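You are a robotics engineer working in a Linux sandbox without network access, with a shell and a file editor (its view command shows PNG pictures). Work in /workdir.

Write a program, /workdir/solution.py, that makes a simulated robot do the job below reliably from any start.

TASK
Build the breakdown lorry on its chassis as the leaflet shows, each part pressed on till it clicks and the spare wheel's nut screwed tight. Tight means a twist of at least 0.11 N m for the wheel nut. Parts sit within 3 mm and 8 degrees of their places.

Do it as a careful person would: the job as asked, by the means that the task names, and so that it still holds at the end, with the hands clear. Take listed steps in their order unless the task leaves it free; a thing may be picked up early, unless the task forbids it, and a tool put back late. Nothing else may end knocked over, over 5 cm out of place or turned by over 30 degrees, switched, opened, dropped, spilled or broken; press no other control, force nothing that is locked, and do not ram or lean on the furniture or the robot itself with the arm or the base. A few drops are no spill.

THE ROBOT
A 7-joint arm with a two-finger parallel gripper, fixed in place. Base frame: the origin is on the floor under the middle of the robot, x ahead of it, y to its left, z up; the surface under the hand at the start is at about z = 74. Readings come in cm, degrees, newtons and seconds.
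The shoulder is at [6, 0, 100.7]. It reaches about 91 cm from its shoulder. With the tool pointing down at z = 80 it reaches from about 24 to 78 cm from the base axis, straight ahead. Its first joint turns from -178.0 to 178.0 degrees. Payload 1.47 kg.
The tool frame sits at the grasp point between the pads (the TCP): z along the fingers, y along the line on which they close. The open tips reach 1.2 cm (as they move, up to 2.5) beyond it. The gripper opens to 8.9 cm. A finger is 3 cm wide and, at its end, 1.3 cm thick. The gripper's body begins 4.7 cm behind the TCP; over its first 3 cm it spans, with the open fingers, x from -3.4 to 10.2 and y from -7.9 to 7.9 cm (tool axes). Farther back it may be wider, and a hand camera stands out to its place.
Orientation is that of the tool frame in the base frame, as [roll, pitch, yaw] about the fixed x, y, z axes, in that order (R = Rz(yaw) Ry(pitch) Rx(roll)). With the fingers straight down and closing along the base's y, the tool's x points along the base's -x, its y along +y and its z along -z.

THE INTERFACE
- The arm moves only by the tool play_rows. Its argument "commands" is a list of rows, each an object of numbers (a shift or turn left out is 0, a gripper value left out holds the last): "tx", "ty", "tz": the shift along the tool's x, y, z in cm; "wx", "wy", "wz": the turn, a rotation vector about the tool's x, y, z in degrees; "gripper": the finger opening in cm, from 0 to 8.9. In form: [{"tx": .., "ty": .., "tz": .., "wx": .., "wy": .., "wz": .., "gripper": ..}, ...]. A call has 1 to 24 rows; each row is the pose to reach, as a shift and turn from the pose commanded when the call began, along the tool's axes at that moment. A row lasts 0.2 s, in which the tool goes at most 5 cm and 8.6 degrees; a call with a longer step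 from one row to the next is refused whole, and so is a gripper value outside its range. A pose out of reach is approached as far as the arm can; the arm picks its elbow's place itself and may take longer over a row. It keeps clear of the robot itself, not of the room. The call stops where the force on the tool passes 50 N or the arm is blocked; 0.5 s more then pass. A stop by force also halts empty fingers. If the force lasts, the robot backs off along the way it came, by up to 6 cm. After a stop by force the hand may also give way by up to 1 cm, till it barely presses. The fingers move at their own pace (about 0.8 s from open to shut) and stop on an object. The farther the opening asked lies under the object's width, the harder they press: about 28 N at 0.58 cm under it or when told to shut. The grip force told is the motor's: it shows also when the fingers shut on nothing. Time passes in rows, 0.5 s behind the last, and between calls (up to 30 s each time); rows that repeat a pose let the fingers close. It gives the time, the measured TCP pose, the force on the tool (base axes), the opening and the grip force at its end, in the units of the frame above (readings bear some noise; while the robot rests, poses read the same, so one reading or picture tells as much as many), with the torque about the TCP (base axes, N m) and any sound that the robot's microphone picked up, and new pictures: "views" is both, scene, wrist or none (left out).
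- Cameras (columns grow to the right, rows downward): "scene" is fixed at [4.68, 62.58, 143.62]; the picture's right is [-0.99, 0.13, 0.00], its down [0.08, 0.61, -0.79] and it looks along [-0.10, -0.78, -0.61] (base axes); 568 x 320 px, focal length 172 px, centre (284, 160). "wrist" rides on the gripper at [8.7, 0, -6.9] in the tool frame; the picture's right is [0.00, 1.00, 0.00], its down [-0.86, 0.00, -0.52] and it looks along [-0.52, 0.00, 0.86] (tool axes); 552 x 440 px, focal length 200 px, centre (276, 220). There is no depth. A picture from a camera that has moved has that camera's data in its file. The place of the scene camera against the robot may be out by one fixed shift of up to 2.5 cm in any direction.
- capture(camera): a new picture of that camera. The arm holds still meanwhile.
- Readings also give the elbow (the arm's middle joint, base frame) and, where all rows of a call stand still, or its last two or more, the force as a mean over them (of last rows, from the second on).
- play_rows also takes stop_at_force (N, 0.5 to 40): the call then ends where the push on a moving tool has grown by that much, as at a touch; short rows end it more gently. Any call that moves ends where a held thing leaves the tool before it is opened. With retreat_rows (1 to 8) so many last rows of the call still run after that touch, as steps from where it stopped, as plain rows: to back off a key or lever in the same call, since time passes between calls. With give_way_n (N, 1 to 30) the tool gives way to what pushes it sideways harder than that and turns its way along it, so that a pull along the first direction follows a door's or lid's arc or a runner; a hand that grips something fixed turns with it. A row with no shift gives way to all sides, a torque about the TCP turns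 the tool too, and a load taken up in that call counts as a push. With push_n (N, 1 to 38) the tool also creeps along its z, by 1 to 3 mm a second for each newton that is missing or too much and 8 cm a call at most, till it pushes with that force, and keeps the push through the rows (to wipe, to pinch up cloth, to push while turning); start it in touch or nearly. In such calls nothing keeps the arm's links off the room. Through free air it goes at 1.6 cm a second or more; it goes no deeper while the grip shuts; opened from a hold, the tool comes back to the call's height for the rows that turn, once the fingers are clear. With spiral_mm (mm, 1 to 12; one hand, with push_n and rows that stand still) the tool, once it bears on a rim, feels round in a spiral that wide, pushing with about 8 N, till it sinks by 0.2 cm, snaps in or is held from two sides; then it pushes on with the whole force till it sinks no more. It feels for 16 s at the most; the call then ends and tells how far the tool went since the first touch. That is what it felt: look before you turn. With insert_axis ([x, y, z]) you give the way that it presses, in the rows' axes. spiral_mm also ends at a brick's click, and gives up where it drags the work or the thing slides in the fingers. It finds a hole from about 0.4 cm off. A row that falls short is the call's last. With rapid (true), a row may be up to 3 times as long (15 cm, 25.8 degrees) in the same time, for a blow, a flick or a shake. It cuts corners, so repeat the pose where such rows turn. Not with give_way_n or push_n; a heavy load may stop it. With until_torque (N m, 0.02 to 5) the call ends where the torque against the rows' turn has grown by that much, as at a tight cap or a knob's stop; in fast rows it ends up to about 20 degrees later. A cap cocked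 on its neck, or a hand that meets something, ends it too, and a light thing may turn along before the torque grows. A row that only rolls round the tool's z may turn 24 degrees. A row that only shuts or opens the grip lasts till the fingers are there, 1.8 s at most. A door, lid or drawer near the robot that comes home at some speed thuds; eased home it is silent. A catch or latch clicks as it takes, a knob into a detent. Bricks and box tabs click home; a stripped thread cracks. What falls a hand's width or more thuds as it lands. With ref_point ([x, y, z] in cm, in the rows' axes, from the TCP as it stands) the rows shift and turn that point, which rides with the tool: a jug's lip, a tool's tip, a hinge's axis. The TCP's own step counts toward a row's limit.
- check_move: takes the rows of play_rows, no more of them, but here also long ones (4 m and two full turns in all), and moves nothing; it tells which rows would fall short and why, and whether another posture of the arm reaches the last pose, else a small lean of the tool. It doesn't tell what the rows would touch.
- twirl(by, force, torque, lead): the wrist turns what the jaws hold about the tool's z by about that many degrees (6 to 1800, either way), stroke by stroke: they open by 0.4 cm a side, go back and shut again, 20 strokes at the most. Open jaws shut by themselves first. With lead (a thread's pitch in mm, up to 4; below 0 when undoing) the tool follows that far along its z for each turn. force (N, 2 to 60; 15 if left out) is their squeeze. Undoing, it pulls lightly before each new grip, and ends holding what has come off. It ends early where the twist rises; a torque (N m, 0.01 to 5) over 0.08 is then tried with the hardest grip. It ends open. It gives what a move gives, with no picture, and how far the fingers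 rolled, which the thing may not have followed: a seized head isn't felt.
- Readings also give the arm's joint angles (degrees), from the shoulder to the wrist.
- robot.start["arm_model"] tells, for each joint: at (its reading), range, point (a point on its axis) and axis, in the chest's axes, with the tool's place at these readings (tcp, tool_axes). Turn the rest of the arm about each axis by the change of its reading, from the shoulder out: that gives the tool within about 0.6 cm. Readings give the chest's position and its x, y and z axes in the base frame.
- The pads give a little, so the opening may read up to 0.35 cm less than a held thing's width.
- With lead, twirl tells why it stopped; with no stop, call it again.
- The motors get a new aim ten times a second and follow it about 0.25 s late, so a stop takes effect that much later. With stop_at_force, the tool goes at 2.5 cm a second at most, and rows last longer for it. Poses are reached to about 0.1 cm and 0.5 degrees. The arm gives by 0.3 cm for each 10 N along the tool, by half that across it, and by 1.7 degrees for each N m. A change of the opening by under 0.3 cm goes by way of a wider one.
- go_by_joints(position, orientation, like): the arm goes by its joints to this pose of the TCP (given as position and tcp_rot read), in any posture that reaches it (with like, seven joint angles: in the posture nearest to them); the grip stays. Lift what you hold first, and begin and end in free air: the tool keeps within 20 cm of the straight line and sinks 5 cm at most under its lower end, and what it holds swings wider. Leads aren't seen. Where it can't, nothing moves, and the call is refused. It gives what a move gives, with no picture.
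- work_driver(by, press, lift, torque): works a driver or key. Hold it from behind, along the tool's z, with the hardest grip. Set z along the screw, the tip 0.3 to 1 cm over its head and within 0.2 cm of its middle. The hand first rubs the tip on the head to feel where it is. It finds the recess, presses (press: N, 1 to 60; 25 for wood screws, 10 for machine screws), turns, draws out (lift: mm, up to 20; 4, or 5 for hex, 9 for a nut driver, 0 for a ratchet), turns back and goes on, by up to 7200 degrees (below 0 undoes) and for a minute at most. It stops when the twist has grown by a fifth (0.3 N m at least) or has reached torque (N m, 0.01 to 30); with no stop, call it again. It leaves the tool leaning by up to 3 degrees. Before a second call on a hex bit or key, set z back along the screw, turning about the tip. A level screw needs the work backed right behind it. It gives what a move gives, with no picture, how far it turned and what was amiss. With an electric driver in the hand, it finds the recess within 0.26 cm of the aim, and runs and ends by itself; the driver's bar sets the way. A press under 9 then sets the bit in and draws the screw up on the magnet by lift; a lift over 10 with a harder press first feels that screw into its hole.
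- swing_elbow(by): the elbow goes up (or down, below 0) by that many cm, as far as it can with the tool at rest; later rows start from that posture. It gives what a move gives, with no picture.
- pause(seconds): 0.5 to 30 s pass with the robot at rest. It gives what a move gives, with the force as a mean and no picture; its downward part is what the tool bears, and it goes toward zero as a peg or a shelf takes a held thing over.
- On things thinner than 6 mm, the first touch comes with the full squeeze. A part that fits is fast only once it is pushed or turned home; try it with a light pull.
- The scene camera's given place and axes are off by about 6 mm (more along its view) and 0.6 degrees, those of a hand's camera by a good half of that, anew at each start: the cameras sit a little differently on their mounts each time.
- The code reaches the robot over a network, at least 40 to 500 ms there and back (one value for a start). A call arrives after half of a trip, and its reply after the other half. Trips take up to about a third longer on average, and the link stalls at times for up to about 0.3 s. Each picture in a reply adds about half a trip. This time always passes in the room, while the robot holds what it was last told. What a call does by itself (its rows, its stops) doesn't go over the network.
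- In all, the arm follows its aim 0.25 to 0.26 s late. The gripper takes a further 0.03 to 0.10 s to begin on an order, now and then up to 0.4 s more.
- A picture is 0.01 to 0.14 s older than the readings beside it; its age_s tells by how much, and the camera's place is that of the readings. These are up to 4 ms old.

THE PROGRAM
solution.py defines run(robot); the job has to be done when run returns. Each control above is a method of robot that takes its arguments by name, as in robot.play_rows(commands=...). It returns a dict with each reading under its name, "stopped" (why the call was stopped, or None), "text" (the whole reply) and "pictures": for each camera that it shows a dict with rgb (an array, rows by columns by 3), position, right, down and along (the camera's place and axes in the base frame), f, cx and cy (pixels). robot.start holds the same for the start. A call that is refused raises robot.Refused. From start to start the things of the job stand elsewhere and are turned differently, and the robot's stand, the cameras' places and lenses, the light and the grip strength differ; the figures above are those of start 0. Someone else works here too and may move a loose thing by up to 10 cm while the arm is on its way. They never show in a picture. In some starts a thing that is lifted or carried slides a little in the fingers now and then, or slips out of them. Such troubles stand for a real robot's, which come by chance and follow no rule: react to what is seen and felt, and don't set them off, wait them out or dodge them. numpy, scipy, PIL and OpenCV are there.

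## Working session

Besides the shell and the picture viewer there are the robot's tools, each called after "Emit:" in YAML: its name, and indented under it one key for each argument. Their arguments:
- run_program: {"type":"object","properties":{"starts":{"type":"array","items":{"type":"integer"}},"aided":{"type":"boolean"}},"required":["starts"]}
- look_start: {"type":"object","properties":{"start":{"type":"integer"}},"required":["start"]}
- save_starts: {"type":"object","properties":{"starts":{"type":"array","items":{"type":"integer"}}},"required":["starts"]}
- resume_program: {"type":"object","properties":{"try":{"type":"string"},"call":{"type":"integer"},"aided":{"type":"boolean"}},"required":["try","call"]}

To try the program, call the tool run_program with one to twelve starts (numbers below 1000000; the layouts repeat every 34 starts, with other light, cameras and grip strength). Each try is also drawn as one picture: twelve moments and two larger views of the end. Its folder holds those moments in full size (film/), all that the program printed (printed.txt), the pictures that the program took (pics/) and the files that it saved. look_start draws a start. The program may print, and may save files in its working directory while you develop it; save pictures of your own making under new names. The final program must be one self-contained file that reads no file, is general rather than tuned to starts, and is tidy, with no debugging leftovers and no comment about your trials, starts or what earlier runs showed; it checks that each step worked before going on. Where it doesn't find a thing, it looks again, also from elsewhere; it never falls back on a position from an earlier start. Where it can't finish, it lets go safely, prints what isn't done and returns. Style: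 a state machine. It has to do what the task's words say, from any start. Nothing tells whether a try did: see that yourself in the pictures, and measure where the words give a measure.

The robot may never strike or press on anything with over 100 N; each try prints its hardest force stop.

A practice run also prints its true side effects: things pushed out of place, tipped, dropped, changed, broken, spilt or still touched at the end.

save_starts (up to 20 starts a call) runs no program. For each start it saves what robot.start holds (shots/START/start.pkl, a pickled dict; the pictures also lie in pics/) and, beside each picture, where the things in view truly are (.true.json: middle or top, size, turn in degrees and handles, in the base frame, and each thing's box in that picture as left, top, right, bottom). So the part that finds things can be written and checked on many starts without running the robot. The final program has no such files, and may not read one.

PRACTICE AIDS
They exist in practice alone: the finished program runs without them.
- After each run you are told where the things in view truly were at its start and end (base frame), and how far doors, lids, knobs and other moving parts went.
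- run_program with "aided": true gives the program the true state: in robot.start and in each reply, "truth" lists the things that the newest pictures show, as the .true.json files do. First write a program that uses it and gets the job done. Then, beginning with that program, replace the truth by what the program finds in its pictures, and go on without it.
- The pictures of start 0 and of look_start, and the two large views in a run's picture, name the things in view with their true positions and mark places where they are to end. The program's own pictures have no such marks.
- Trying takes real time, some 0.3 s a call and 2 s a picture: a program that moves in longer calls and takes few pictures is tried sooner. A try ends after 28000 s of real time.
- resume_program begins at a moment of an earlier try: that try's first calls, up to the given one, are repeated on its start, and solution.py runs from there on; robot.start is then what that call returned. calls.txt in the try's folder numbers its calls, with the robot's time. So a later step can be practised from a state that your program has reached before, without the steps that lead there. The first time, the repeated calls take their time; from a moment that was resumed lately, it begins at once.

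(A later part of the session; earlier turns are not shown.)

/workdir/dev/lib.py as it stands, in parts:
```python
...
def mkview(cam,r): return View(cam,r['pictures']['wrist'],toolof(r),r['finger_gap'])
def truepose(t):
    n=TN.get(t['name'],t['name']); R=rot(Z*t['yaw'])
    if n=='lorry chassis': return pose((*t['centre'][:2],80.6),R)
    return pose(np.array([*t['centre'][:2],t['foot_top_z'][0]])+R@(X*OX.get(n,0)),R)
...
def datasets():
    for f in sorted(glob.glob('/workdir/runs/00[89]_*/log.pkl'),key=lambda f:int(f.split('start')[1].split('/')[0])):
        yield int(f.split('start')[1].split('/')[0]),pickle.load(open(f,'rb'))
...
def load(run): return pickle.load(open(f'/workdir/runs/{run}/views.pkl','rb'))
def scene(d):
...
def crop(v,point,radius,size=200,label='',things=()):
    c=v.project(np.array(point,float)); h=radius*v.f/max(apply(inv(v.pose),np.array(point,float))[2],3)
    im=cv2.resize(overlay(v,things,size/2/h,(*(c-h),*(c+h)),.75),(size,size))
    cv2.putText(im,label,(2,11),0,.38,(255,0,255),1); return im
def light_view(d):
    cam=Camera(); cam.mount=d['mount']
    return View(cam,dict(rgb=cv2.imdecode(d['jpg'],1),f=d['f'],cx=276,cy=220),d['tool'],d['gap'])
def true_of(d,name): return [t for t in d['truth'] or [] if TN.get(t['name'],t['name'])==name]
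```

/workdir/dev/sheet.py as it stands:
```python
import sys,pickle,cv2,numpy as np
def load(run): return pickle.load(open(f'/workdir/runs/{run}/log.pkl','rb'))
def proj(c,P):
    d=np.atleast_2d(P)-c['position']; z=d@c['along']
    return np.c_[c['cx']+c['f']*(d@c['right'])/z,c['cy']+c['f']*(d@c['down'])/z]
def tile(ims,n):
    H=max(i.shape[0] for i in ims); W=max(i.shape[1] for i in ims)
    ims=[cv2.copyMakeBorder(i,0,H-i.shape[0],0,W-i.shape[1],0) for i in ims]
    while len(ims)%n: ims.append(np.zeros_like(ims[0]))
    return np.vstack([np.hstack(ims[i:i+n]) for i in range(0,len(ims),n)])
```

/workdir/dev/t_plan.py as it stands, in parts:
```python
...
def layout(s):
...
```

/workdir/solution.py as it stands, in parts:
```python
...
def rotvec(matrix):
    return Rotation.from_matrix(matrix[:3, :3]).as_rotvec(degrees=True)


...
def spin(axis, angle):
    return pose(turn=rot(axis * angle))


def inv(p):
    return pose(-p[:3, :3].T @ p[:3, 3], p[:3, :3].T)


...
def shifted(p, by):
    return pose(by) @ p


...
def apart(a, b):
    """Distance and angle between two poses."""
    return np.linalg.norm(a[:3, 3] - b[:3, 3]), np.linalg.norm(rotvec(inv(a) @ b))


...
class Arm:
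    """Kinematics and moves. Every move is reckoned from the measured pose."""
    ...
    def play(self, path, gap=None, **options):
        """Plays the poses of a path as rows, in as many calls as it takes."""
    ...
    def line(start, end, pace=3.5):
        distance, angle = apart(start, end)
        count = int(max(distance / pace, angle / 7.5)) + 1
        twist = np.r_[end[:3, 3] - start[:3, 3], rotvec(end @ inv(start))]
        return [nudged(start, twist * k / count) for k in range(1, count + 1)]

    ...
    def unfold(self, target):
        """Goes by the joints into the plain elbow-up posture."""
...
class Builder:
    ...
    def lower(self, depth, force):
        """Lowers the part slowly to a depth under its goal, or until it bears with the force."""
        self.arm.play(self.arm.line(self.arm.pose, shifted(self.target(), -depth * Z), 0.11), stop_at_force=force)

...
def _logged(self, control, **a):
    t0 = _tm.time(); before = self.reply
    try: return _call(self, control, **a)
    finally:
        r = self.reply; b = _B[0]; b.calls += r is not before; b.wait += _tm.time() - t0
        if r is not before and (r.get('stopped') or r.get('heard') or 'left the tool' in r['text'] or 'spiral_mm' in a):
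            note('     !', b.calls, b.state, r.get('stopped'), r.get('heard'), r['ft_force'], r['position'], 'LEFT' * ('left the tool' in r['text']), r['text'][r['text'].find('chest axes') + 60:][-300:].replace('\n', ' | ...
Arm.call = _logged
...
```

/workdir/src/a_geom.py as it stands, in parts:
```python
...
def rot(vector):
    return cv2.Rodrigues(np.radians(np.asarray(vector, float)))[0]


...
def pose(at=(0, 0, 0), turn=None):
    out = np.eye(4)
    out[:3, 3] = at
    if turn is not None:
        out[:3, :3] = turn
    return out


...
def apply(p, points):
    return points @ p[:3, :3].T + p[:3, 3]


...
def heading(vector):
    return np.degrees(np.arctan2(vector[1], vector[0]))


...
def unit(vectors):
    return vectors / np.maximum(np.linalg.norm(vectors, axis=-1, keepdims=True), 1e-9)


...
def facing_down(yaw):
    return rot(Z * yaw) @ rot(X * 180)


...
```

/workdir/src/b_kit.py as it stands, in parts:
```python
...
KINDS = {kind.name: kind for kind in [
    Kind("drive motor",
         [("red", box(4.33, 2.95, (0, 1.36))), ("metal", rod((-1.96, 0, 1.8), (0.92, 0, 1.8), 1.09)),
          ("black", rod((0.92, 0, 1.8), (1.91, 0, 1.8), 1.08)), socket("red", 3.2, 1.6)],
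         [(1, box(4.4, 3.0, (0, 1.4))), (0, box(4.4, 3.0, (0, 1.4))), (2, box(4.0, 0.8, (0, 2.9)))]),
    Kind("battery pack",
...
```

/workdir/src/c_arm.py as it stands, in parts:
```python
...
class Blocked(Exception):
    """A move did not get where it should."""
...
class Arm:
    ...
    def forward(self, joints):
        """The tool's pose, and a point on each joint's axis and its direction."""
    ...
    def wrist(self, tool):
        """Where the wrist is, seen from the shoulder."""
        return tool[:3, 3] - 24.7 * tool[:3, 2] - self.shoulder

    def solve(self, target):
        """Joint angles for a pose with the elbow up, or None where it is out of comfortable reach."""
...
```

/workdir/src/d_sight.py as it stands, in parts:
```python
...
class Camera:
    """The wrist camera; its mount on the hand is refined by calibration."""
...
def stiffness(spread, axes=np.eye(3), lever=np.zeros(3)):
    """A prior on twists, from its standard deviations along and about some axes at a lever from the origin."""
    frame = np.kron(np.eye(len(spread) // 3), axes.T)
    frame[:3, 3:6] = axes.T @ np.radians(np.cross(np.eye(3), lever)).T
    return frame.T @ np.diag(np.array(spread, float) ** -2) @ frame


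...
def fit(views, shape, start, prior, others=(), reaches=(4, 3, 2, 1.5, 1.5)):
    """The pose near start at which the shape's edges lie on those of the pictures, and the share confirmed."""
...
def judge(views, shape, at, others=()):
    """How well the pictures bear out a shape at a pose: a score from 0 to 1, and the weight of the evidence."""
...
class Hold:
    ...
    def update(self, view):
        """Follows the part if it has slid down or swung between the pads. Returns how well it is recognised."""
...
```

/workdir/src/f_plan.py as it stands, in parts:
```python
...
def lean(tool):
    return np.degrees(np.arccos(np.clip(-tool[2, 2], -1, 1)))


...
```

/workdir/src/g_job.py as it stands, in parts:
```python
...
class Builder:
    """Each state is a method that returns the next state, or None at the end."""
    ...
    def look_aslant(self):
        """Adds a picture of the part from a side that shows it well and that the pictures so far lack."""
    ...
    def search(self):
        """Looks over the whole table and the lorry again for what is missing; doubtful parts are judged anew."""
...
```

```bash
cd /workdir && cat > dev/summ.py <<'E'
# summ.py batch: statistics and the unusual lines of the traces
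import sys,glob,re,collections,numpy as np
np.set_printoptions(precision=2,suppress=True,linewidth=200)
S=collections.defaultdict(list)
for f in sorted(glob.glob(f'/workdir/runs/{sys.argv[1]}_start*/trace.txt')):
    run=f.split('start')[1].split('/')[0]; kind=''; odd=[]
    for l in open(f):
        m=re.search(r'==== (.*) try (\d+)',l)
        if m: kind=m[1]
        for key in('score','above','hand','track','shown','cal'):
            for x in re.findall(rf' {key} (-?[\d.]+)',l): S[key].append((float(x),run,kind))
        x=re.findall(r' lead (-?[\d.]+|inf)',l)
        if x: S['lead'].append((float(x[-1]),run,kind))
        if re.search(r'RAISED|SLID|>(feel|back_off|put_back|search|look_round|set_down|unscrew|survey|give_up)|(locate|approach|grip|prepare)>choose|LEFT|thud|crack|Traceback| [-+][a-z]',l) and 'begin' not in l:
            odd.append(f'  {kind}: '+re.sub(r'\s+',' ',l)[:170])
    if len(sys.argv)>2 and (run in sys.argv[2:] or 'all' in sys.argv): print(run); print('\n'.join(odd[:25]))
for k,v in S.items():
    v.sort(); print(k,len(v),np.percentile([x[0] for x in v],[10,50]),[f'{a:g} {r} {n}' for a,r,n in v[:5]])
E
python dev/summ.py 012 0 12 14 19 22 25 28; grep -A12 "==== exhaust stack try 1" runs/012_start28/trace.txt | cut -c1-200 | head -20
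```

```text
0
  drive motor: [47 179s] grip>choose gap 5.18 force 0.1 
  drive motor: [50 189s] locate>choose -drive motor +drive motor[54.5 31.59 75.84]up1.0s0.66 
  bumper: [145 463s] locate>prepare -bonnet views 2 score 0.65 up 1.00 est-true [-0.16 0.75 -0. ] 1.0 tilt 0 lead 41 
  bumper: [158 515s] press>feel off [ 0.03 -0.09 0.61] F [-0.1 -0.3 0.1] 
  bumper: [161 524s] choose>search ==== bumper try 1 
  bumper: [168 551s] search>choose -exhaust stack -exhaust stack +bonnet[49.43 16.14 76.28]up1.0s0.72 +exhaust stack[ 48.06 -35.43 78.31]up1.0s0.58 +exhaust stack[ 48. -29.45 78.31
  light bar: [235 916s] locate>prepare -exhaust stack views 2 score 0.74 up 1.00 est-true [-0. 0.05 -0. ] 0.9 tilt 0 lead 549 
  exhaust stack: [273 1016s] choose>search ==== exhaust stack try 1 
  exhaust stack: [280 1043s] search>choose +exhaust stack[ 48.05 -35.43 78.31]up1.0s0.58 
  crane post: [313 1156s] align>set_down chassis [0. 0. 0.] est-true [0.05 0.03 0.01] 0.2 tilt 0 hand 0.94 n721 
12
  seat: [108 340s] align>set_down chassis [0. 0. 0.] est-true [ 0. -0.03 -0.02] -0.0 tilt 0 hand 0.83 n463 
  bonnet: [174 529s] locate RAISED Blocked('the arm fell short') 
  bonnet: [178 537s] locate RAISED Blocked('the arm fell short') 
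  bonnet: [181 542s] choose>search ==== bonnet try 5 
  bonnet: [196 584s] search>choose -exhaust stack +bonnet[66.35 40.45 76.28]up1.0s0.69 +exhaust stack[ 47.99 -25.56 78.31]up1.0s0.62 
  spare wheel: [240 742s] press>feel off [ 0.01 -0.05 1.13] F [-1.4 -0.7 -0.8] 
  light bar: [278 999s] align>set_down chassis [0. 0. 0.] est-true [-0.11 -0.3 0.3 ] 0.8 tilt 26 hand 0.95 n792 
  crane jib: [375 1292s] align>set_down chassis [0. 0. 0.] est-true [ 0.03 -0.02 -0.01] -0.1 tilt 0 hand 1.00 n835 
14
  seat: [82 258s] approach>choose above 0.00 
  seat: [87 272s] locate>prepare -seat +seat[29.13 20.66 75.98]up1.0s0.82 views 2 score 0.83 up 1.00 est-true [-0. 0.01 0. ] -0.3 tilt 0 lead 226 
  wheel nut: [224 655s] align>set_down chassis [0. 0. 0.] est-true [-0.02 0.07 0.02] 0.0 tilt 1 hand 0.73 n523 SLID [-0.06 -0.13 -4. ] 
19
  seat: [91 276s] align>set_down chassis [0. 0. 0.] est-true [-0.01 0.05 0.07] 0.1 tilt 0 hand 0.52 n879 
  seat: [98 293s] locate RAISED Blocked('the arm fell short') 
  seat: [116 336s] align>press chassis [-0. -0.01 0.07] est-true [-0.01 -0.06 0.02] 0.8 tilt 1 hand 0.84 n795 SLID [ 0.06 -0.06 2. ] track 0.70 
  wheel nut: [231 656s] locate>prepare -exhaust stack views 2 score 0.69 up 1.00 est-true [-0.01 -0.03 -0. ] 0.0 tilt 0 lead 93 
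  wheel nut: [241 682s] align>set_down chassis [0. 0. 0.] est-true [-0. 0.02 -0.02] 0.0 tilt 0 hand 0.65 n669 
  light bar: [269 899s] locate>prepare +exhaust stack[ 47.81 -14.51 78.31]up1.0s0.59 views 2 score 0.68 up 1.00 est-true [ 0.02 -0.04 0. ] 0.7 tilt 0 lead 611 
  light bar: [279 921s] align>press chassis [-0. 0.02 -0.12] est-true [ 0.02 0.01 -0.01] 0.0 tilt 1 hand 0.56 n621 SLID [-0.03 0.24 -2. ] track 0.64 
22
  spare wheel: [176 635s] approach>choose above 0.23 
  spare wheel: [181 651s] locate>choose -spare wheel 
  spare wheel: [181 651s] choose>look_round ==== spare wheel try 3 
  spare wheel: [186 680s] look_round>choose +spare wheel[ 50.12 -23.24 75.36]up1.0s0.64 
  spare wheel: [204 735s] press>feel off [0.07 0.04 2.98] F [0. 0.3 1.3] 
  wheel nut: [210 763s] locate>prepare -exhaust stack views 2 score 0.62 up 1.00 est-true [-0.16 -0.1 -0. ] 0.0 tilt 0 lead 90 
  exhaust stack: [267 1098s] choose>search ==== exhaust stack try 1 
  exhaust stack: [274 1126s] search>choose +exhaust stack[ 43.04 -20.56 78.31]up1.0s0.50 
25
  seat: [87 268s] align>press chassis [ 0.01 -0.04 -0.11] est-true [ 0.04 -0.03 0.01] -0.3 tilt 1 hand 0.71 n860 SLID [0.03 0.24 1. ] track 0.63 
  spare wheel: [194 570s] press>feel off [0.04 0.04 1.05] F [-0.7 -0.6 0.2] 
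  wheel nut: [212 631s] align>set_down chassis [0. 0. 0.] est-true [-0.04 0.07 0.07] 0.0 tilt 1 hand 0.89 n516 
  wheel nut: [232 685s] align>press chassis [-0.08 -0.03 -0.26] est-true [-0.01 -0.02 -0.04] 0.0 tilt 1 hand 0.73 n545 SLID [-0. 0.18 0. ] track 0.61 
28
  seat: [95 322s] approach>choose above 0.02 
  seat: [98 334s] locate>choose -seat +seat[45. 2.78 75.98]up1.0s0.66 
  spare wheel: [189 622s] grip RAISED Blocked('the arm fell short') 
  wheel nut: [205 668s] locate>prepare -exhaust stack +exhaust stack[ 48.03 -34.47 78.42]up1.0s0.63 views 2 score 0.59 up 1.00 est-true [-0.14 -0.07 -0. ] 0.0 tilt 0 lead 85 
  wheel nut: [220 706s] press>feel off [-0. -0.02 0.96] F [-1.7 -0.9 -0.6] 
  crane post: [308 1172s] align>set_down chassis [0. 0. 0.] est-true [-0.03 -0.06 -0.01] -1.0 tilt 1 hand 0.86 n816 
  crane post: [315 1190s] locate RAISED Blocked('the arm fell short') 
  crane post: [319 1199s] locate RAISED Blocked('the arm fell short') 
cal 8 [0.59 0.68] ['0.58 22 ', '0.59 28 ', '0.63 25 ', '0.67 12 ', '0.68 19 ']
score 136 [0.59 0.69] ['0.49 28 exhaust stack', '0.51 22 exhaust stack', '0.54 19 exhaust stack', '0.54 22 spare wheel', '0.54 28 spare wheel']
lead 136 [ 50. 191.] ['7 28 crane post', '31 33 bumper', '32 19 wheel nut', '32 33 bumper', '35 33 bumper']
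above 124 [0.52 0.66] ['0 14 seat', '0.02 28 seat', '0.23 22 spare wheel', '0.41 0 crane post', '0.43 28 exhaust stack']
hand 120 [0.65 0.81] ['0.52 19 seat', '0.52 25 exhaust stack', '0.56 19 light bar', '0.57 22 exhaust stack', '0.57 28 bumper']
track 118 [0.54 0.66] ['0.49 28 crane post', '0.5 22 cab', '0.51 22 bumper', '0.52 22 battery pack', '0.52 22 light bar']
shown 111 [0.51 0.63] ['0.32 22 bumper', '0.4 12 battery pack', '0.4 12 spare wheel', '0.41 25 spare wheel', '0.45 28 battery pack']
[243 930s] choose>locate ==== exhaust stack try 1
[246 947s] locate>prepare  views 2 score 0.49 up 1.00 est-true [ 0.04  0.04 -0.  ] -7.5 tilt 0 lead 496
[246 947s] prepare>approach final True w 1.4 q 1.17 lean 0 tip [-0.   -0.8   3.25]
[252 962s] approach>grip  above 0.46
[254 966s] grip>carry gap 1.38 force 27.9
[256 973s] align>press chassis [-0.01 -0.01  0.11] est-true [0.05 0.08 0.07] -6.7 tilt 0 hand 0.62 n618 track 0.56
     ! 262 press stopped in row 9: the force on the tool changed by as much as was asked; the commanded pose now lies on the row's line, as far along as the tool got snap [-4.1, 1.4, 2.5] [65.02, -13.
[262 987s] press>release off [0.01 0.03 0.03] F [-4.1  1.4  2.5]
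[264 991s] release>choose est-true [0.01 0.01 0.  ] -6.8 tilt 0 shown 0.57
[264 991s] choose>locate ==== exhaust stack try 1
[267 1007s] locate>prepare  views 2 score 0.58 up 1.00 est-true [ 0.03  0.05 -0.  ] -8.7 tilt 0 lead 529
[267 1007s] prepare>approach final True w 1.4 q 1.17 lean 0 tip [-0.8   0.    3.25]
[274 1027s] approach>grip  above 0.43
[276 1031s] grip>carry gap 1.41 force 27.9
[278 1038s] align>press chassis [-0.02  0.    0.01] est-true [-0.05 -0.01 -0.04] -8.8 tilt 0 hand 0.63 n628 track 0.55
     ! 284 press None snap [-5.9, 1.6, 17.3] [59.01, -13.77, 86.31]  
[284 1058s] press>release off [ 0.02  0.03 -0.04] F [-5.9  1.6 17.3]
[286 1062s] release>choose est-true [-0.01 -0.    0.  ] -7.8 tilt 0 shown 0.55
[286 1062s] choose>locate ==== crane post try 1
[298 1127s] locate>prepare  views 5 score 0.59 up 1.00 est-true [-0.02 -0.11 -0.  ] -1.5 tilt 0 lead 19 lead 21 lead 15 lead 7
```

```bash
cd /workdir/dev && cat > t_ov.py <<'E'
# t_ov.py kind size run:lo-hi[:states] ...  crops with and without the true outline
from lib import *
name=sys.argv[1]; k=KINDS[name]; S=int(sys.argv[2]); ims=[]
for a in sys.argv[3:]:
    run,rng,*st=a.split(':'); lo,hi=map(int,rng.split('-'))
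    for d in load(run):
        if lo<=d['call']<=hi and (not st or d['state'] in st):
            v=light_view(d); T=true_of(d,name)
            if not T: continue
            t=min(T,key=lambda t:np.linalg.norm(t['centre']-d['part'][1][:3,3])); at=truepose(t)
            ims.append(np.vstack([crop(v,t['centre'],k.shape.radius*1.05,S,f"{run[9:]} {d['call']} {d['state']}"),crop(v,t['centre'],k.shape.radius*1.05,S,'%.2f'%judge([v],k.shape,at)[0],[(k.shape,at)])]))
cv2.imwrite('/tmp/o.png',np.hstack(ims))
E
python t_ov.py "exhaust stack" 300 012_start28:244-252 012_start14:0-999:approach:locate 2>&1 | tail -3; python - <<'E'
import cv2; im=cv2.imread('/tmp/o.png'); print(im.shape); cv2.imwrite('/tmp/o.png',im[:,:1500])
E
cd ..; grep -h -B1 -A1 "RAISED" runs/012_start{12,19,28}/trace.txt | cut -c1-150 | head -30; sed -n '175,179p' runs/012_start12/calls.txt | cut -c1-300;  grep -A8 "==== bumper try 1" runs/012_start0/trace.txt | cut -c1-220 | head -12
```

```text
(600, 16200, 3)
[172 519s] choose>locate ==== bonnet try 1
[174 529s] locate RAISED Blocked('the arm fell short')
[177 534s] recover>choose 
[177 534s] choose>locate ==== bonnet try 3
[178 537s] locate RAISED Blocked('the arm fell short')
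[181 542s] recover>choose 
--
[95 284s] choose>locate ==== seat try 2
[98 293s] locate RAISED Blocked('the arm fell short')
[101 297s] recover>choose 
--
[187 617s] approach>grip  above 0.48
[189 622s] grip RAISED Blocked('the arm fell short')
[192 629s] recover>carry 
--
[312 1182s] choose>locate ==== crane post try 2
[315 1190s] locate RAISED Blocked('the arm fell short')
[318 1197s] recover>choose 
[318 1197s] choose>locate ==== crane post try 4
[319 1199s] locate RAISED Blocked('the arm fell short')
[322 1205s] recover>choose 
175 529.8 s play_rows
176 532.4 s play_rows
177 533.6 s go_by_joints
178 536.8 s play_rows
179 537.8 s play_rows
[142 448s] choose>locate ==== bumper try 1
[145 463s] locate>prepare -bonnet views 2 score 0.65 up 1.00 est-true [-0.16  0.75 -0.  ] 1.0 tilt 0 lead 41
[145 463s] prepare>approach final True w 1.6 q 0.59 lean 0 tip [ 0.   -0.    0.85]
[151 498s] approach>grip  above 0.70
[153 502s] grip>carry gap 1.6 force 27.7
[155 508s] align>press chassis [0.09 0.   0.23] est-true [-0.39  0.    0.  ] 0.2 tilt 0 hand 0.70 n752 track 0.68
     ! 158 press stopped in row 11: the force on the tool changed by as much as was asked; the commanded pose now lies on the row's line, as far along as the tool got None [-0.1, -0.3, 0.1] [61.99, 7.5, 84.53]  
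[158 515s] press>feel off [ 0.03 -0.09  0.61] F [-0.1 -0.3  0.1]
     ! 159 feel stopped in row 2: it sank and bears again, or is held from two sides; the commanded pose is now the measured one snap [0.8, -0.8, 1.0] [61.63, 7.6, 83.94]  0]] | heard: snap | stopped in row 2: it sank an
--
[161 524s] choose>search ==== bumper try 1
[168 551s] search>choose -exhaust stack -exhaust stack +bonnet[49.43 16.14 76.28]up1.0s0.72 +exhaust stack[ 48.06 -35.43  78.31]up1.0s0.58 +exhaust stack[ 48.   -29.45  78.31]up1.0s0.57
```

View /tmp/o.png

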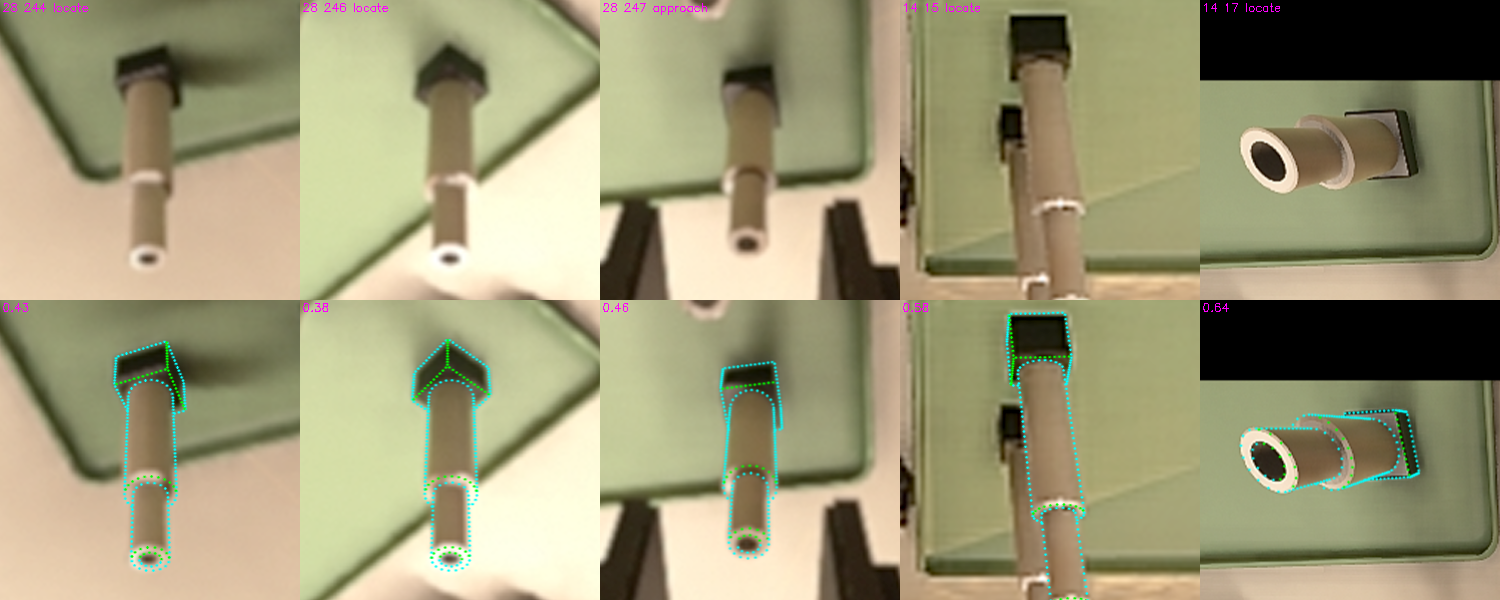

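```bash
cd /workdir/dev && cat > t_short.py <<'E'
from lib import *
class R: pass
def builder(run,call,state):
    S,model=pickle.load(open(f'/workdir/runs/{run}/snaps.pkl','rb')); d=[d for d in S if d['call']==call and d['state']==state][0]
    r=R(); r.start=pickle.load(open(f"/workdir/shots/{run.split('start')[1]}/start.pkl",'rb')) if os.path.exists(f"/workdir/shots/{run.split('start')[1]}") else pickle.load(open('/workdir/shots/0/start.pkl','rb'))
    r.start.update(model); b=Builder(r); L=load(run); _,b.bench=scene(dict(d,jpg=L[0]['jpg'],f=200,tool=L[0]['tool'],gap=8.9)); b.camera.mount=d['mount']; b.tries=d['tries']
    b.part=None if d['index'] is None else b.bench.loose[d['index']]; return b
if __name__=='__main__':
  for run,call in (('012_start12',177),('012_start28',318)):
    b=builder(run,call,'locate'); arm=b.arm; bear=heading(b.part.middle-arm.shoulder)
    arm.pose=pose(arm.shoulder+rot(Z*bear)@(52,0,0),facing_down(bear)); arm.joints=arm.solve(arm.pose); print(b.part.middle,arm.limits.T)
    def follow(path,gap=None,**o):
        for p in path[::3]+path[-1:]: print(p[:3,3],'%.1f'%np.linalg.norm(arm.wrist(p)),'lean %.0f'%lean(p),arm.solve(p))
        raise Blocked()
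    arm.follow=follow
    try: b.look_aslant()
    except Blocked: pass
E
python t_short.py; python - <<'E'
from lib import *
d=load('012_start28')
seen=set()
for x in d:
    for t in x['truth']:
        if t['name'] not in seen: seen.add(t['name']); print(t['name'],t['size'],end='; ')
E
cat fitlib.py | head -50
```

```text
[66.34 40.4  76.28] [[-170. -111. -170.    2. -170.  -90. -170.]
 [ 170.  113.  170.  176.  170.  173.  170.]]
[ 49.21  28.93 100.68] 57.6 lean 0 [ 33.8    8.34  -0.   100.24   0.    71.42  -0.02]
[53.92 32.8  97.68] 63.2 lean 4 [ 35.68  24.05  -0.03  82.96  -3.32  76.   -17.6 ]
[58.56 36.77 93.18] 68.8 lean 9 [ 37.48  43.49  -0.08  59.2   -6.62  83.34 -35.4 ]
[61.61 39.48 88.41] 72.5 lean 12 None
[61.61 39.48 84.86] 72.0 lean 12 [ 38.62  66.1   -0.19  32.89  -8.75  89.04 -47.52]
[ 55.6 -42.4  76.7] [[-170. -111. -170.    2. -170.  -90. -170.]
 [ 170.  113.  170.  176.  170.  173.  170.]]
[ 45.51 -33.78 100.71] 57.6 lean 0 [-40.52   8.39  -0.   100.19   0.    71.44  -0.  ]
[ 51.63 -37.84  97.71] 65.0 lean 6 [-38.35  28.51  -0.03  76.    -3.28  80.14 -16.63]
[ 57.88 -41.71  93.21] 72.4 lean 11 None
[ 58.55 -42.11  87.49] 72.3 lean 12 None
[ 58.55 -42.11  85.38] 72.0 lean 12 [-36.08  66.62  -0.15  30.77  -6.83  92.37 -35.34]
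spare wheel [5.8, 5.8, 2.0]; drive motor [4.4, 3.0, 2.9]; lorry bonnet [7.0, 5.8, 3.8]; front bumper [1.9, 9.2, 1.6]; dashboard [2.1, 5.2, 3.8]; lorry seat [2.2, 2.4, 4.0]; lorry cab [6.0, 7.8, 7.4]; battery pack [2.6, 3.4, 2.6]; exhaust stack [1.8, 1.8, 7.8]; crane post [3.2, 3.2, 4.6]; crane jib [6.3, 2.6, 7.9]; light bar [1.6, 5.2, 1.9]; wheel nut [2.6, 2.6, 1.5]; crane parts tray [25.0, 26.0, 1.2]; lorry chassis [30.6, 13.0, 9.8]; cab parts tray [25.0, 26.0, 1.2]; import sys; sys.path.insert(0,'/workdir/src')
from a_geom import *
import pickle
from scipy.optimize import least_squares
from sheet import tile, load
np.set_printoptions(precision=3,suppress=True,linewidth=170)
NOM=pose((8.66,0,-6.96),rot([-24.42,-24.42,87.62]))
class V:
    def __init__(s,r):
        c=r['pictures']['wrist']; s.rgb=c['rgb']; C=np.c_[c['right'],c['down'],c['along']]; u,_,vt=np.linalg.svd(C)
        s.cam=pose(c['position'],u@vt); s.tool=pose(r['position'],Rotation.from_euler('xyz',r['tcp_rot'],degrees=True).as_matrix()); s.f=c['f']; s.r=r
        s.im=np.log(cv2.GaussianBlur(s.rgb.astype(np.float32),(0,0),.5)+25)
def project(P,f): return P[:,:2]/P[:,2:]*f+(275.5,219.5)
def sample(im,uv):
    sh=uv.shape[:-1]; uv=uv.astype(np.float32).reshape(sh[0],-1,2)
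    return cv2.remap(im,uv[...,0],uv[...,1],cv2.INTER_CUBIC,borderMode=cv2.BORDER_REPLICATE).reshape(*sh,-1)
def measure(v,uv,n,reach):
    s=np.arange(-reach-1,reach+1.01,.5); t=n[:,::-1]*(1,-1)
    g=uv[:,None,None]+s[None,:,None,None]*n[:,None,None]+np.array([-1,0,1])[None,None,:,None]*t[:,None,None]
    p=sample(v.im,g).mean(2); d=np.linalg.norm(p[:,2:]-p[:,:-2],axis=2); s=s[1:-1]
    pk=(d[:,1:-1]>=d[:,:-2])&(d[:,1:-1]>d[:,2:]); sc=pk*np.sqrt(d[:,1:-1])*np.exp(-.5*(s[1:-1]/(reach*.7))**2)
    k=sc.argmax(1); i=np.arange(len(k)); a,b,c=d[i,k],d[i,k+1],d[i,k+2]
    off=s[k+1]+.25*(a-c)/np.minimum(a-2*b+c,-1e-6)
    return off,np.where(sc[i,k]>0,b,0)
def gmask(uv):
    x=np.abs(uv[:,0]-276); y=uv[:,1]
    return (y<395)&(y>3)&(x<272)&~((y>245)&(x>60)&(y>245+(x-130)*.6))
def corr(v,shape,M,f,reach,thr=.05):
    # M: model->camera
    idx,out=shape.edges_seen(inv(M)[:3,3]); P=apply(M,shape.edge[idx]); uv=project(P,f); d=project(apply(M,shape.edge[idx]+.01*shape.along[idx]),f)-uv
    ln=np.linalg.norm(d,axis=1)*100*shape.length[idx]; n=unit(d)[:,::-1]*(1,-1)
    ok=gmask(uv)&(P[:,2]>2); idx,uv,n,out,ln=idx[ok],uv[ok],n[ok],out[ok],ln[ok]
    if not len(idx): return idx,uv,n,np.zeros(0)
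    off,st=measure(v,uv,n,reach); ok=st>thr
    w=np.sqrt(np.minimum(st/.2,1)*np.minimum(ln,2)/2*np.where(out,1,.4))
    return idx[ok],(uv+off[:,None]*n)[ok],n[ok],w[ok]
def draw(v,shape,M,f,S=4,half=None,col=(255,255,0)):
    idx,out=shape.edges_seen(inv(M)[:3,3]); uv=project(apply(M,shape.edge[idx]),f)
    if half:
        c=(uv.min(0)+uv.max(0))/2; h=(uv.max(0)-uv.min(0)).max()/2+8; S=half/h; o=c-h; sz=(2*half,2*half)
    else: o=np.zeros(2); sz=(int(552*S),int(440*S))
    im=cv2.warpAffine(v.rgb[:,:,::-1],np.array([[S,0,-o[0]*S],[0,S,-o[1]*S]]),sz,flags=cv2.INTER_CUBIC)
    im=(255*(im/255.)**.7).astype(np.uint8)
    for p,k in zip((uv-o)*S,out): cv2.circle(im,(int(p[0]*16),int(p[1]*16)),14,col if k else (0,255,0),-1,cv2.LINE_AA,4)
    return im
def tied(shape,verts,idx):
    t=np.array(shape.ties)[idx]; return verts[t[:,0].astype(int)]*(1-t[:,2:])+verts[t[:,1].astype(int)]*t[:,2:]
```

```bash
cd /workdir && cp solution.py /tmp/sol012.py && cat src/[a-c]_*.py > solution.py && cat >> solution.py <<'E'
def run(robot):
    np.set_printoptions(precision=1, suppress=True, linewidth=200)
    arm = Arm(robot); home = pose((50, 0, 100), facing_down(0)); arm.unfold(home)
    first = True
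    for turn, ln, z in ((0, 0, 76), (0, 0, 86), (90, 0, 76), (0, -12, 85), (45, -12, 85), (90, -12, 85), (0, 20, 76), (0, 45, 76), (90, 30, 76), (150, -40, 76)):
        lo, hi = 60, 105
        def at(r): return pose((r, 0, z), facing_down(turn) @ rot(Y * ln))
        for _ in range(7):
            r = (lo + hi) / 2; local = inv(arm.pose) @ at(r)
            reply = robot.check_move(commands=[dict(zip(("tx", "ty", "tz", "wx", "wy", "wz"), np.r_[local[:3, 3], rotvec(local)].tolist()))])
            bad = 'short' in reply['text'] and 'no row' not in reply['text'].lower()
            if first: print(r, reply['text'][:300], [k for k in reply]); first = not bad
            lo, hi = (lo, r) if bad else (r, hi)
        print(turn, ln, z, 'r %.1f wrist %.1f' % (lo, np.linalg.norm(arm.wrist(at(lo)))), arm.solve(at(lo)))
    for turn, ln, z in ((0, 0, 90), (45, -12, 90)):
        for r in (70, 71, 71.5, 72, 72.5, 73):
            t = pose((50, 0, z), facing_down(turn) @ rot(Y * ln))
            while np.linalg.norm(arm.wrist(t)) < r: t = shifted(t, 0.05 * X)
            t = shifted(spin(Z, 0) @ t, (0, 0, 0)); t = pose(arm.shoulder) @ spin(Z, -55) @ pose(-arm.shoulder) @ t
            arm.play(arm.line(arm.pose, t) + [t]); print(turn, ln, r, np.array(apart(arm.pose, t)), arm.joints, arm.solve(t), arm.reply['text'][arm.reply['text'].find('chest axes') + 66:][:150])
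E
```

```text
(no output)
```

Emit:
run_program:
  starts: [12]
  aided: true

```text
start 12: the program ran to its end; ended at 32 s after 83 calls; force stops 0; side effects: none; picture: runs/013_start12/film.png
truly, at the start (base frame, cm): spare wheel middle [40.7, -23.6, 75.0], turned 159.0 degrees; drive motor middle [50.6, 26.9, 75.8], turned 105.0 degrees; lorry bonnet middle [66.3, 40.5, 76.3], turned -90.0 degrees; front bumper middle [35.5, 42.7, 74.8], turned -69.0 degrees; dashboard middle [31.1, 26.8, 75.9], turned -172.0 degrees; lorry seat middle [46.3, 10.2, 76.0], turned 98.0 degrees; lorry seat middle [49.8, -4.8, 76.0], turned -130.0 degrees; lorry cab middle [63.6, 27.8, 78.1], turned -88.0 degrees; battery pack middle [37.7, 9.5, 75.3], turned -84.0 degrees; exhaust stack middle [48.0, -19.5, 78.3], turned -89.0 degrees; exhaust stack middle [48.0, -25.5, 78.3], turned -90.0 degrees; crane post middle [35.9, -31.2, 76.3], turned -98.0 degrees; crane jib middle [62.9, -45.6, 77.9], turned 77.0 degrees; light bar middle [45.5, -12.4, 74.8], turned -72.0 degrees; wheel nut middle [46.1, -44.3, 74.7], turned 97.0 degrees; lorry chassis middle [62.0, 3.0, 78.9], turned -90.0 degrees
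truly, at the end (base frame, cm): spare wheel middle [40.7, -23.6, 75.0], turned 159.0 degrees; drive motor middle [50.6, 26.9, 75.8], turned 105.0 degrees; lorry bonnet middle [66.3, 40.5, 76.3], turned -90.0 degrees; front bumper middle [35.5, 42.7, 74.8], turned -69.0 degrees; dashboard middle [31.1, 26.8, 75.9], turned -172.0 degrees; lorry seat middle [46.3, 10.2, 76.0], turned 98.0 degrees; lorry seat middle [49.8, -4.8, 76.0], turned -130.0 degrees; lorry cab middle [63.6, 27.8, 78.1], turned -88.0 degrees; battery pack middle [37.7, 9.5, 75.3], turned -84.0 degrees; exhaust stack middle [48.0, -19.5, 78.3], turned -89.0 degrees; exhaust stack middle [48.0, -25.5, 78.3], turned -90.0 degrees; crane post middle [35.9, -31.2, 76.3], turned -98.0 degrees; crane jib middle [62.9, -45.6, 77.9], turned 77.0 degrees; light bar middle [45.5, -12.4, 74.8], turned -72.0 degrees; wheel nut middle [46.1, -44.3, 74.7], turned 97.0 degrees; crane parts tray middle [57.0, -28.0, 74.6], turned -90.0 degrees
82.5 would fall short: row 1 (row 1: the arm is stretched; short by 5.0 cm and 0.0 degrees; no clear posture reaches the last pose from here; it does with the tool turned by [0.0, -30.0, 0.0] degrees about the base axes) ['stopped', 'text', 'would fall short', 'truth', 'pictures']
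0 0 76 r 78.6 wrist 72.6 None
0 0 86 r 77.9 wrist 72.6 None
90 0 76 r 78.6 wrist 72.6 None
0 -12 85 r 72.7 wrist 72.3 None
45 -12 85 r 74.1 wrist 72.3 None
90 -12 85 r 77.9 wrist 72.6 None
0 20 76 r 86.4 wrist 71.9 None
0 45 76 r 92.3 wrist 69.3 [-0.  86.8  0.  30.9  0.  17.3 -0. ]
90 30 76 r 77.6 wrist 72.7 None
150 -40 76 r 90.2 wrist 71.2 None
0 0 70 [0.2 0.2] [-44.5  52.6 -21.5  52.4  17.4  77.8  -7. ] [-55.   50.2  -0.   53.8   0.   76.   -0. ] .0]]
0 0 71 [0.1 0.2] [-45.8  55.4 -21.2  46.9  17.6  79.8  -6.5] [-55.   54.7  -0.   45.9   0.   79.4  -0. ] 
0 0 71.5 [0.1 0.2] [-47.8  59.7 -20.6  38.7  17.7  83.7  -5.7] [-55.   57.3  -0.   41.3   0.   81.4  -0. ] 
0 0 72 [0.1 0.3] [-49.   62.9 -20.1  32.6  17.9  86.3  -4.4] [-55.   61.1  -0.   34.5   0.   84.4  -0. ] 
0 0 72.5 [0.2 0.4] [-53.   71.3 -15.9  16.3  15.   92.8  -2.1] None 
0 0 73 [0.7 0.4] [-52.9  71.2 -15.9  16.4  15.   92.8  -2.1] None 
45 -12 70 [0.2 0.2] [-52.5  80.7 -11.5  -3.7   3.1 111.8 -44.5] [-52.   51.   -0.1  51.3  -7.9  86.7 -41. ] 
45 -12 71 [0.2 0.3] [-52.1  78.9 -11.5   0.2   3.  109.3 -44.5] [-52.   55.7  -0.1  43.1  -7.9  90.2 -41.5] 
45 -12 71.5 [0.1 0.1] [-51.1  74.6 -11.7   8.6   2.9 105.6 -44.5] [-52.   58.9  -0.1  37.3  -7.9  92.7 -41.8] 
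45 -12 72 [0.2 0.4] [-49.3  66.2 -12.   24.7   2.5  98.5 -44.9] None 
45 -12 72.5 [0.7 0.3] [-49.3  66.2 -12.   24.6   2.5  98.5 -44.9] None 
45 -12 73 [1.2 0.3] [-49.3  66.2 -12.   24.6   2.5  98.5 -44.9] None
```

```bash
cd /workdir/dev && python - <<'E'
from lib import *
class R: pass
r=R(); r.start=pickle.load(open('/workdir/shots/12/start.pkl','rb')); arm=Arm(r)
q=np.array([0,40,0,60,0,80,0.]); T,P,A=arm.forward(q); print(T[:3,3],P,A,apply(inv(T),P[3:]))
for j4 in (15,20,27,35,45,55):
    q[3]=j4; T,P,A=arm.forward(q); l=apply(inv(T),P[5]); a,b=-l[2],abs(l[0]); w=T[:3,3]-a*T[:3,2]-arm.shoulder; w=w-b*unit(w-T[:3,2]*(w@T[:3,2])); print(j4,np.linalg.norm(w),a,b)
from t_plan import layout
for s,n in((9,'light bar'),(33,'bumper')):
    arm,B=layout(s); print(s,B.chassis[:3,3],[(p.kind.name,p.middle,round(heading(p.at[:,0]))) for p in B.loose if p.kind.name==n], [apply(inv(B.chassis),p.middle) for p in B.loose if p.kind.name==n])
E
cd ..; grep -A14 "==== bumper try 1$" runs/012_start33/trace.txt | cut -c1-150 | head -8; ls shots/9/pics shots/33/pics
```

```text
[71.54  0.   96.76] [[  6.    -0.01 100.68]
 [  6.    -0.01 100.68]
 [ 24.84  -0.01 123.12]
 [ 28.85  -0.01 119.75]
 [ 63.93  -0.   121.45]
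 [ 63.93  -0.   121.45]
 [ 71.53  -0.   111.74]] [[ 0.    0.    1.  ]
 [ 0.    1.    0.  ]
 [ 0.64 -0.    0.77]
 [-0.    1.    0.  ]
 [ 0.98  0.   -0.17]
 [-0.    1.   -0.  ]
 [ 0.   -0.   -1.  ]] [[-42.69   0.01 -22.99]
 [ -7.61   0.01 -24.68]
 [ -7.61   0.01 -24.68]
 [ -0.01   0.   -14.98]]
15 64.72840285221449 24.682687347851413 7.612014436734171
20 64.86117646500695 24.68268734785142 7.612014436734171
27 64.8410384172226 24.682687347851427 7.6120144367341425
35 64.52391140549047 24.682687347851413 7.612014436734128
45 63.688858565366495 24.682687347851385 7.612014436734171
55 62.37265991449412 24.682687347851427 7.612014436734128
9 [48.79 46.01 80.6 ] [('light bar', array([87.  , 24.7 , 74.94]), 61)] [array([42.09, 11.95, -5.66])]
33 [57.   3.  80.6] [('bumper', array([46.57,  5.  , 74.79]), -177)] [array([ -2.  , -10.43,  -5.81])]
[141 462s] choose>locate ==== bumper try 1
[145 481s] locate>prepare  views 2 score 0.79 up 1.00 est-true [-0.04  0.03  0.01] 0.4 tilt 0 lead 51
[145 481s] prepare>choose 
[145 481s] choose>locate ==== bumper try 2
[154 544s] locate>prepare  views 4 score 0.82 up -0.04 est-true [0.79 0.07 0.8 ] 3.3 tilt 0 lead 18 lead 24 lead 54
[154 544s] prepare>choose 
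[154 544s] choose>locate ==== bumper try 3
[158 587s] locate>prepare  views 2 score 0.82 up -0.04 est-true [0.8  0.08 0.8 ] 3.3 tilt 0 lead 31
shots/33/pics:
000_scene.json
000_scene.png
000_scene.true.json
000_wrist.json
000_wrist.png
000_wrist.true.json

shots/9/pics:
000_scene.json
000_scene.png
000_scene.true.json
000_wrist.json
000_wrist.png
000_wrist.true.json
```

```bash
cd /workdir/dev && python - <<'E'
from lib import *
L=[d for d in load('012_start33') if d['state']=='locate' and d['part'][0]=='bumper'][:2]
a=[cv2.resize(light_view(d).rgb[:330,56:496,::-1],(520,390)) for d in L]
D=[d for s,X in datasets() if s==9 for _,d in X if 'wrist' in (d.get('pictures') or {}) and any(t['name']=='light bar' for t in d['truth'])]
cam=Camera(); V=sorted([mkview(cam,d) for d in D],key=lambda v:np.linalg.norm(v.eye-[t for t in D[0]['truth'] if t['name']=='light bar'][0]['centre']))
print([t for t in D[0]['truth'] if t['name']=='light bar'][0])
cv2.imwrite('/tmp/o.png',np.hstack(a+[cv2.resize(V[0].rgb[:330,56:496,::-1],(520,390))]))
E
```

```text
{'name': 'light bar', 'centre': [87.0, 24.7, 74.9], 'size': [1.6, 5.2, 1.9], 'yaw': 61.0, 'tilt': 0, 'foot_top_z': [74.0, 75.9]}
```

View /tmp/o.png

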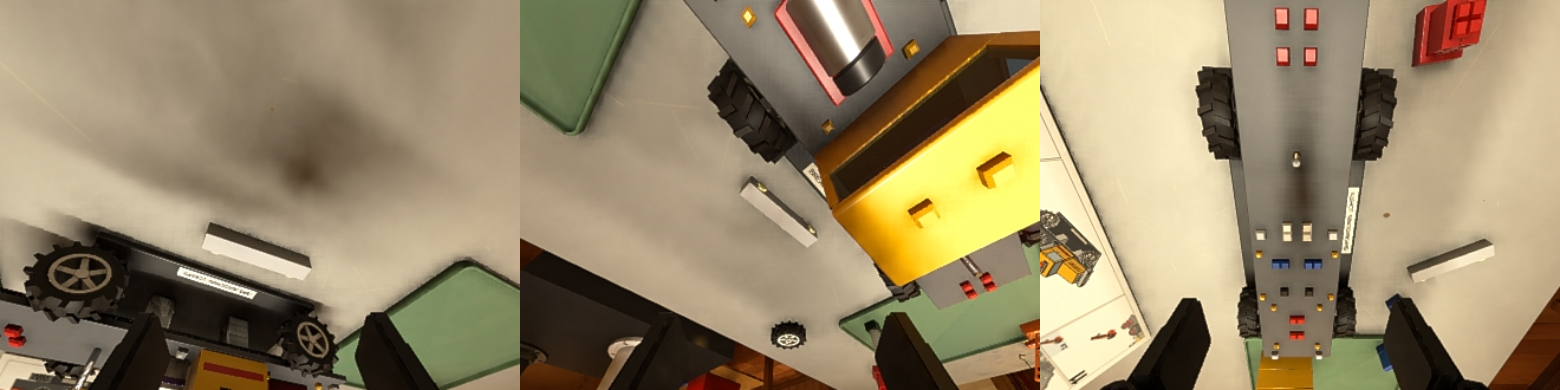

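```bash
cd /workdir/dev && cat > t_close.py <<'E'
# t_close.py kind n runs...: the nearest pictures, raw and with the fitted outline
from lib import *
def closest(name,runs,n,focus=None,rad=None):
    k=KINDS[name]; C=[]
    for run in runs:
        for d in load(run):
            if d['state'] in('align','grip','survey'): continue
            for t in true_of(d,name):
                if t['tilt']>2: continue
                cam=d['tool']@d['mount']; p=apply(truepose(t),np.array(focus if focus else k.shape.middle,float)); l=apply(inv(cam),p)
                if l[2]>3 and abs(l[0])<l[2]*.7 and -l[2]*.8<l[1]<l[2]*.25: C.append((np.linalg.norm(l),run,d,t,p))
    C.sort(key=lambda c:c[0]); ims=[]
    for _,run,d,t,p in C[:2*n:2]:
        v=light_view(d); at=fit([v],k.shape,truepose(t),stiffness((.05,.05,.003,.02,.02,.3)),(),(2,1.5))[0]; r=rad or k.shape.radius*.95
        ims.append(np.vstack([crop(v,p,r,250,f"{run[9:]} {d['call']}"),crop(v,p,r,250,'%.2f'%judge([v],k.shape,at)[0],[(k.shape,at)])]))
    return np.hstack(ims)
if __name__=='__main__':
    R=['012_start%d'%s for s in(0,12,14,19,25)]
    cv2.imwrite('/tmp/o.png',np.vstack([closest('exhaust stack',R,6,(0,0,1.2),1.8),np.hstack([closest('spare wheel',R,3,None,3.4),closest('wheel nut',R,3)])]))
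E
python t_close.py
```

```text
(no output)
```

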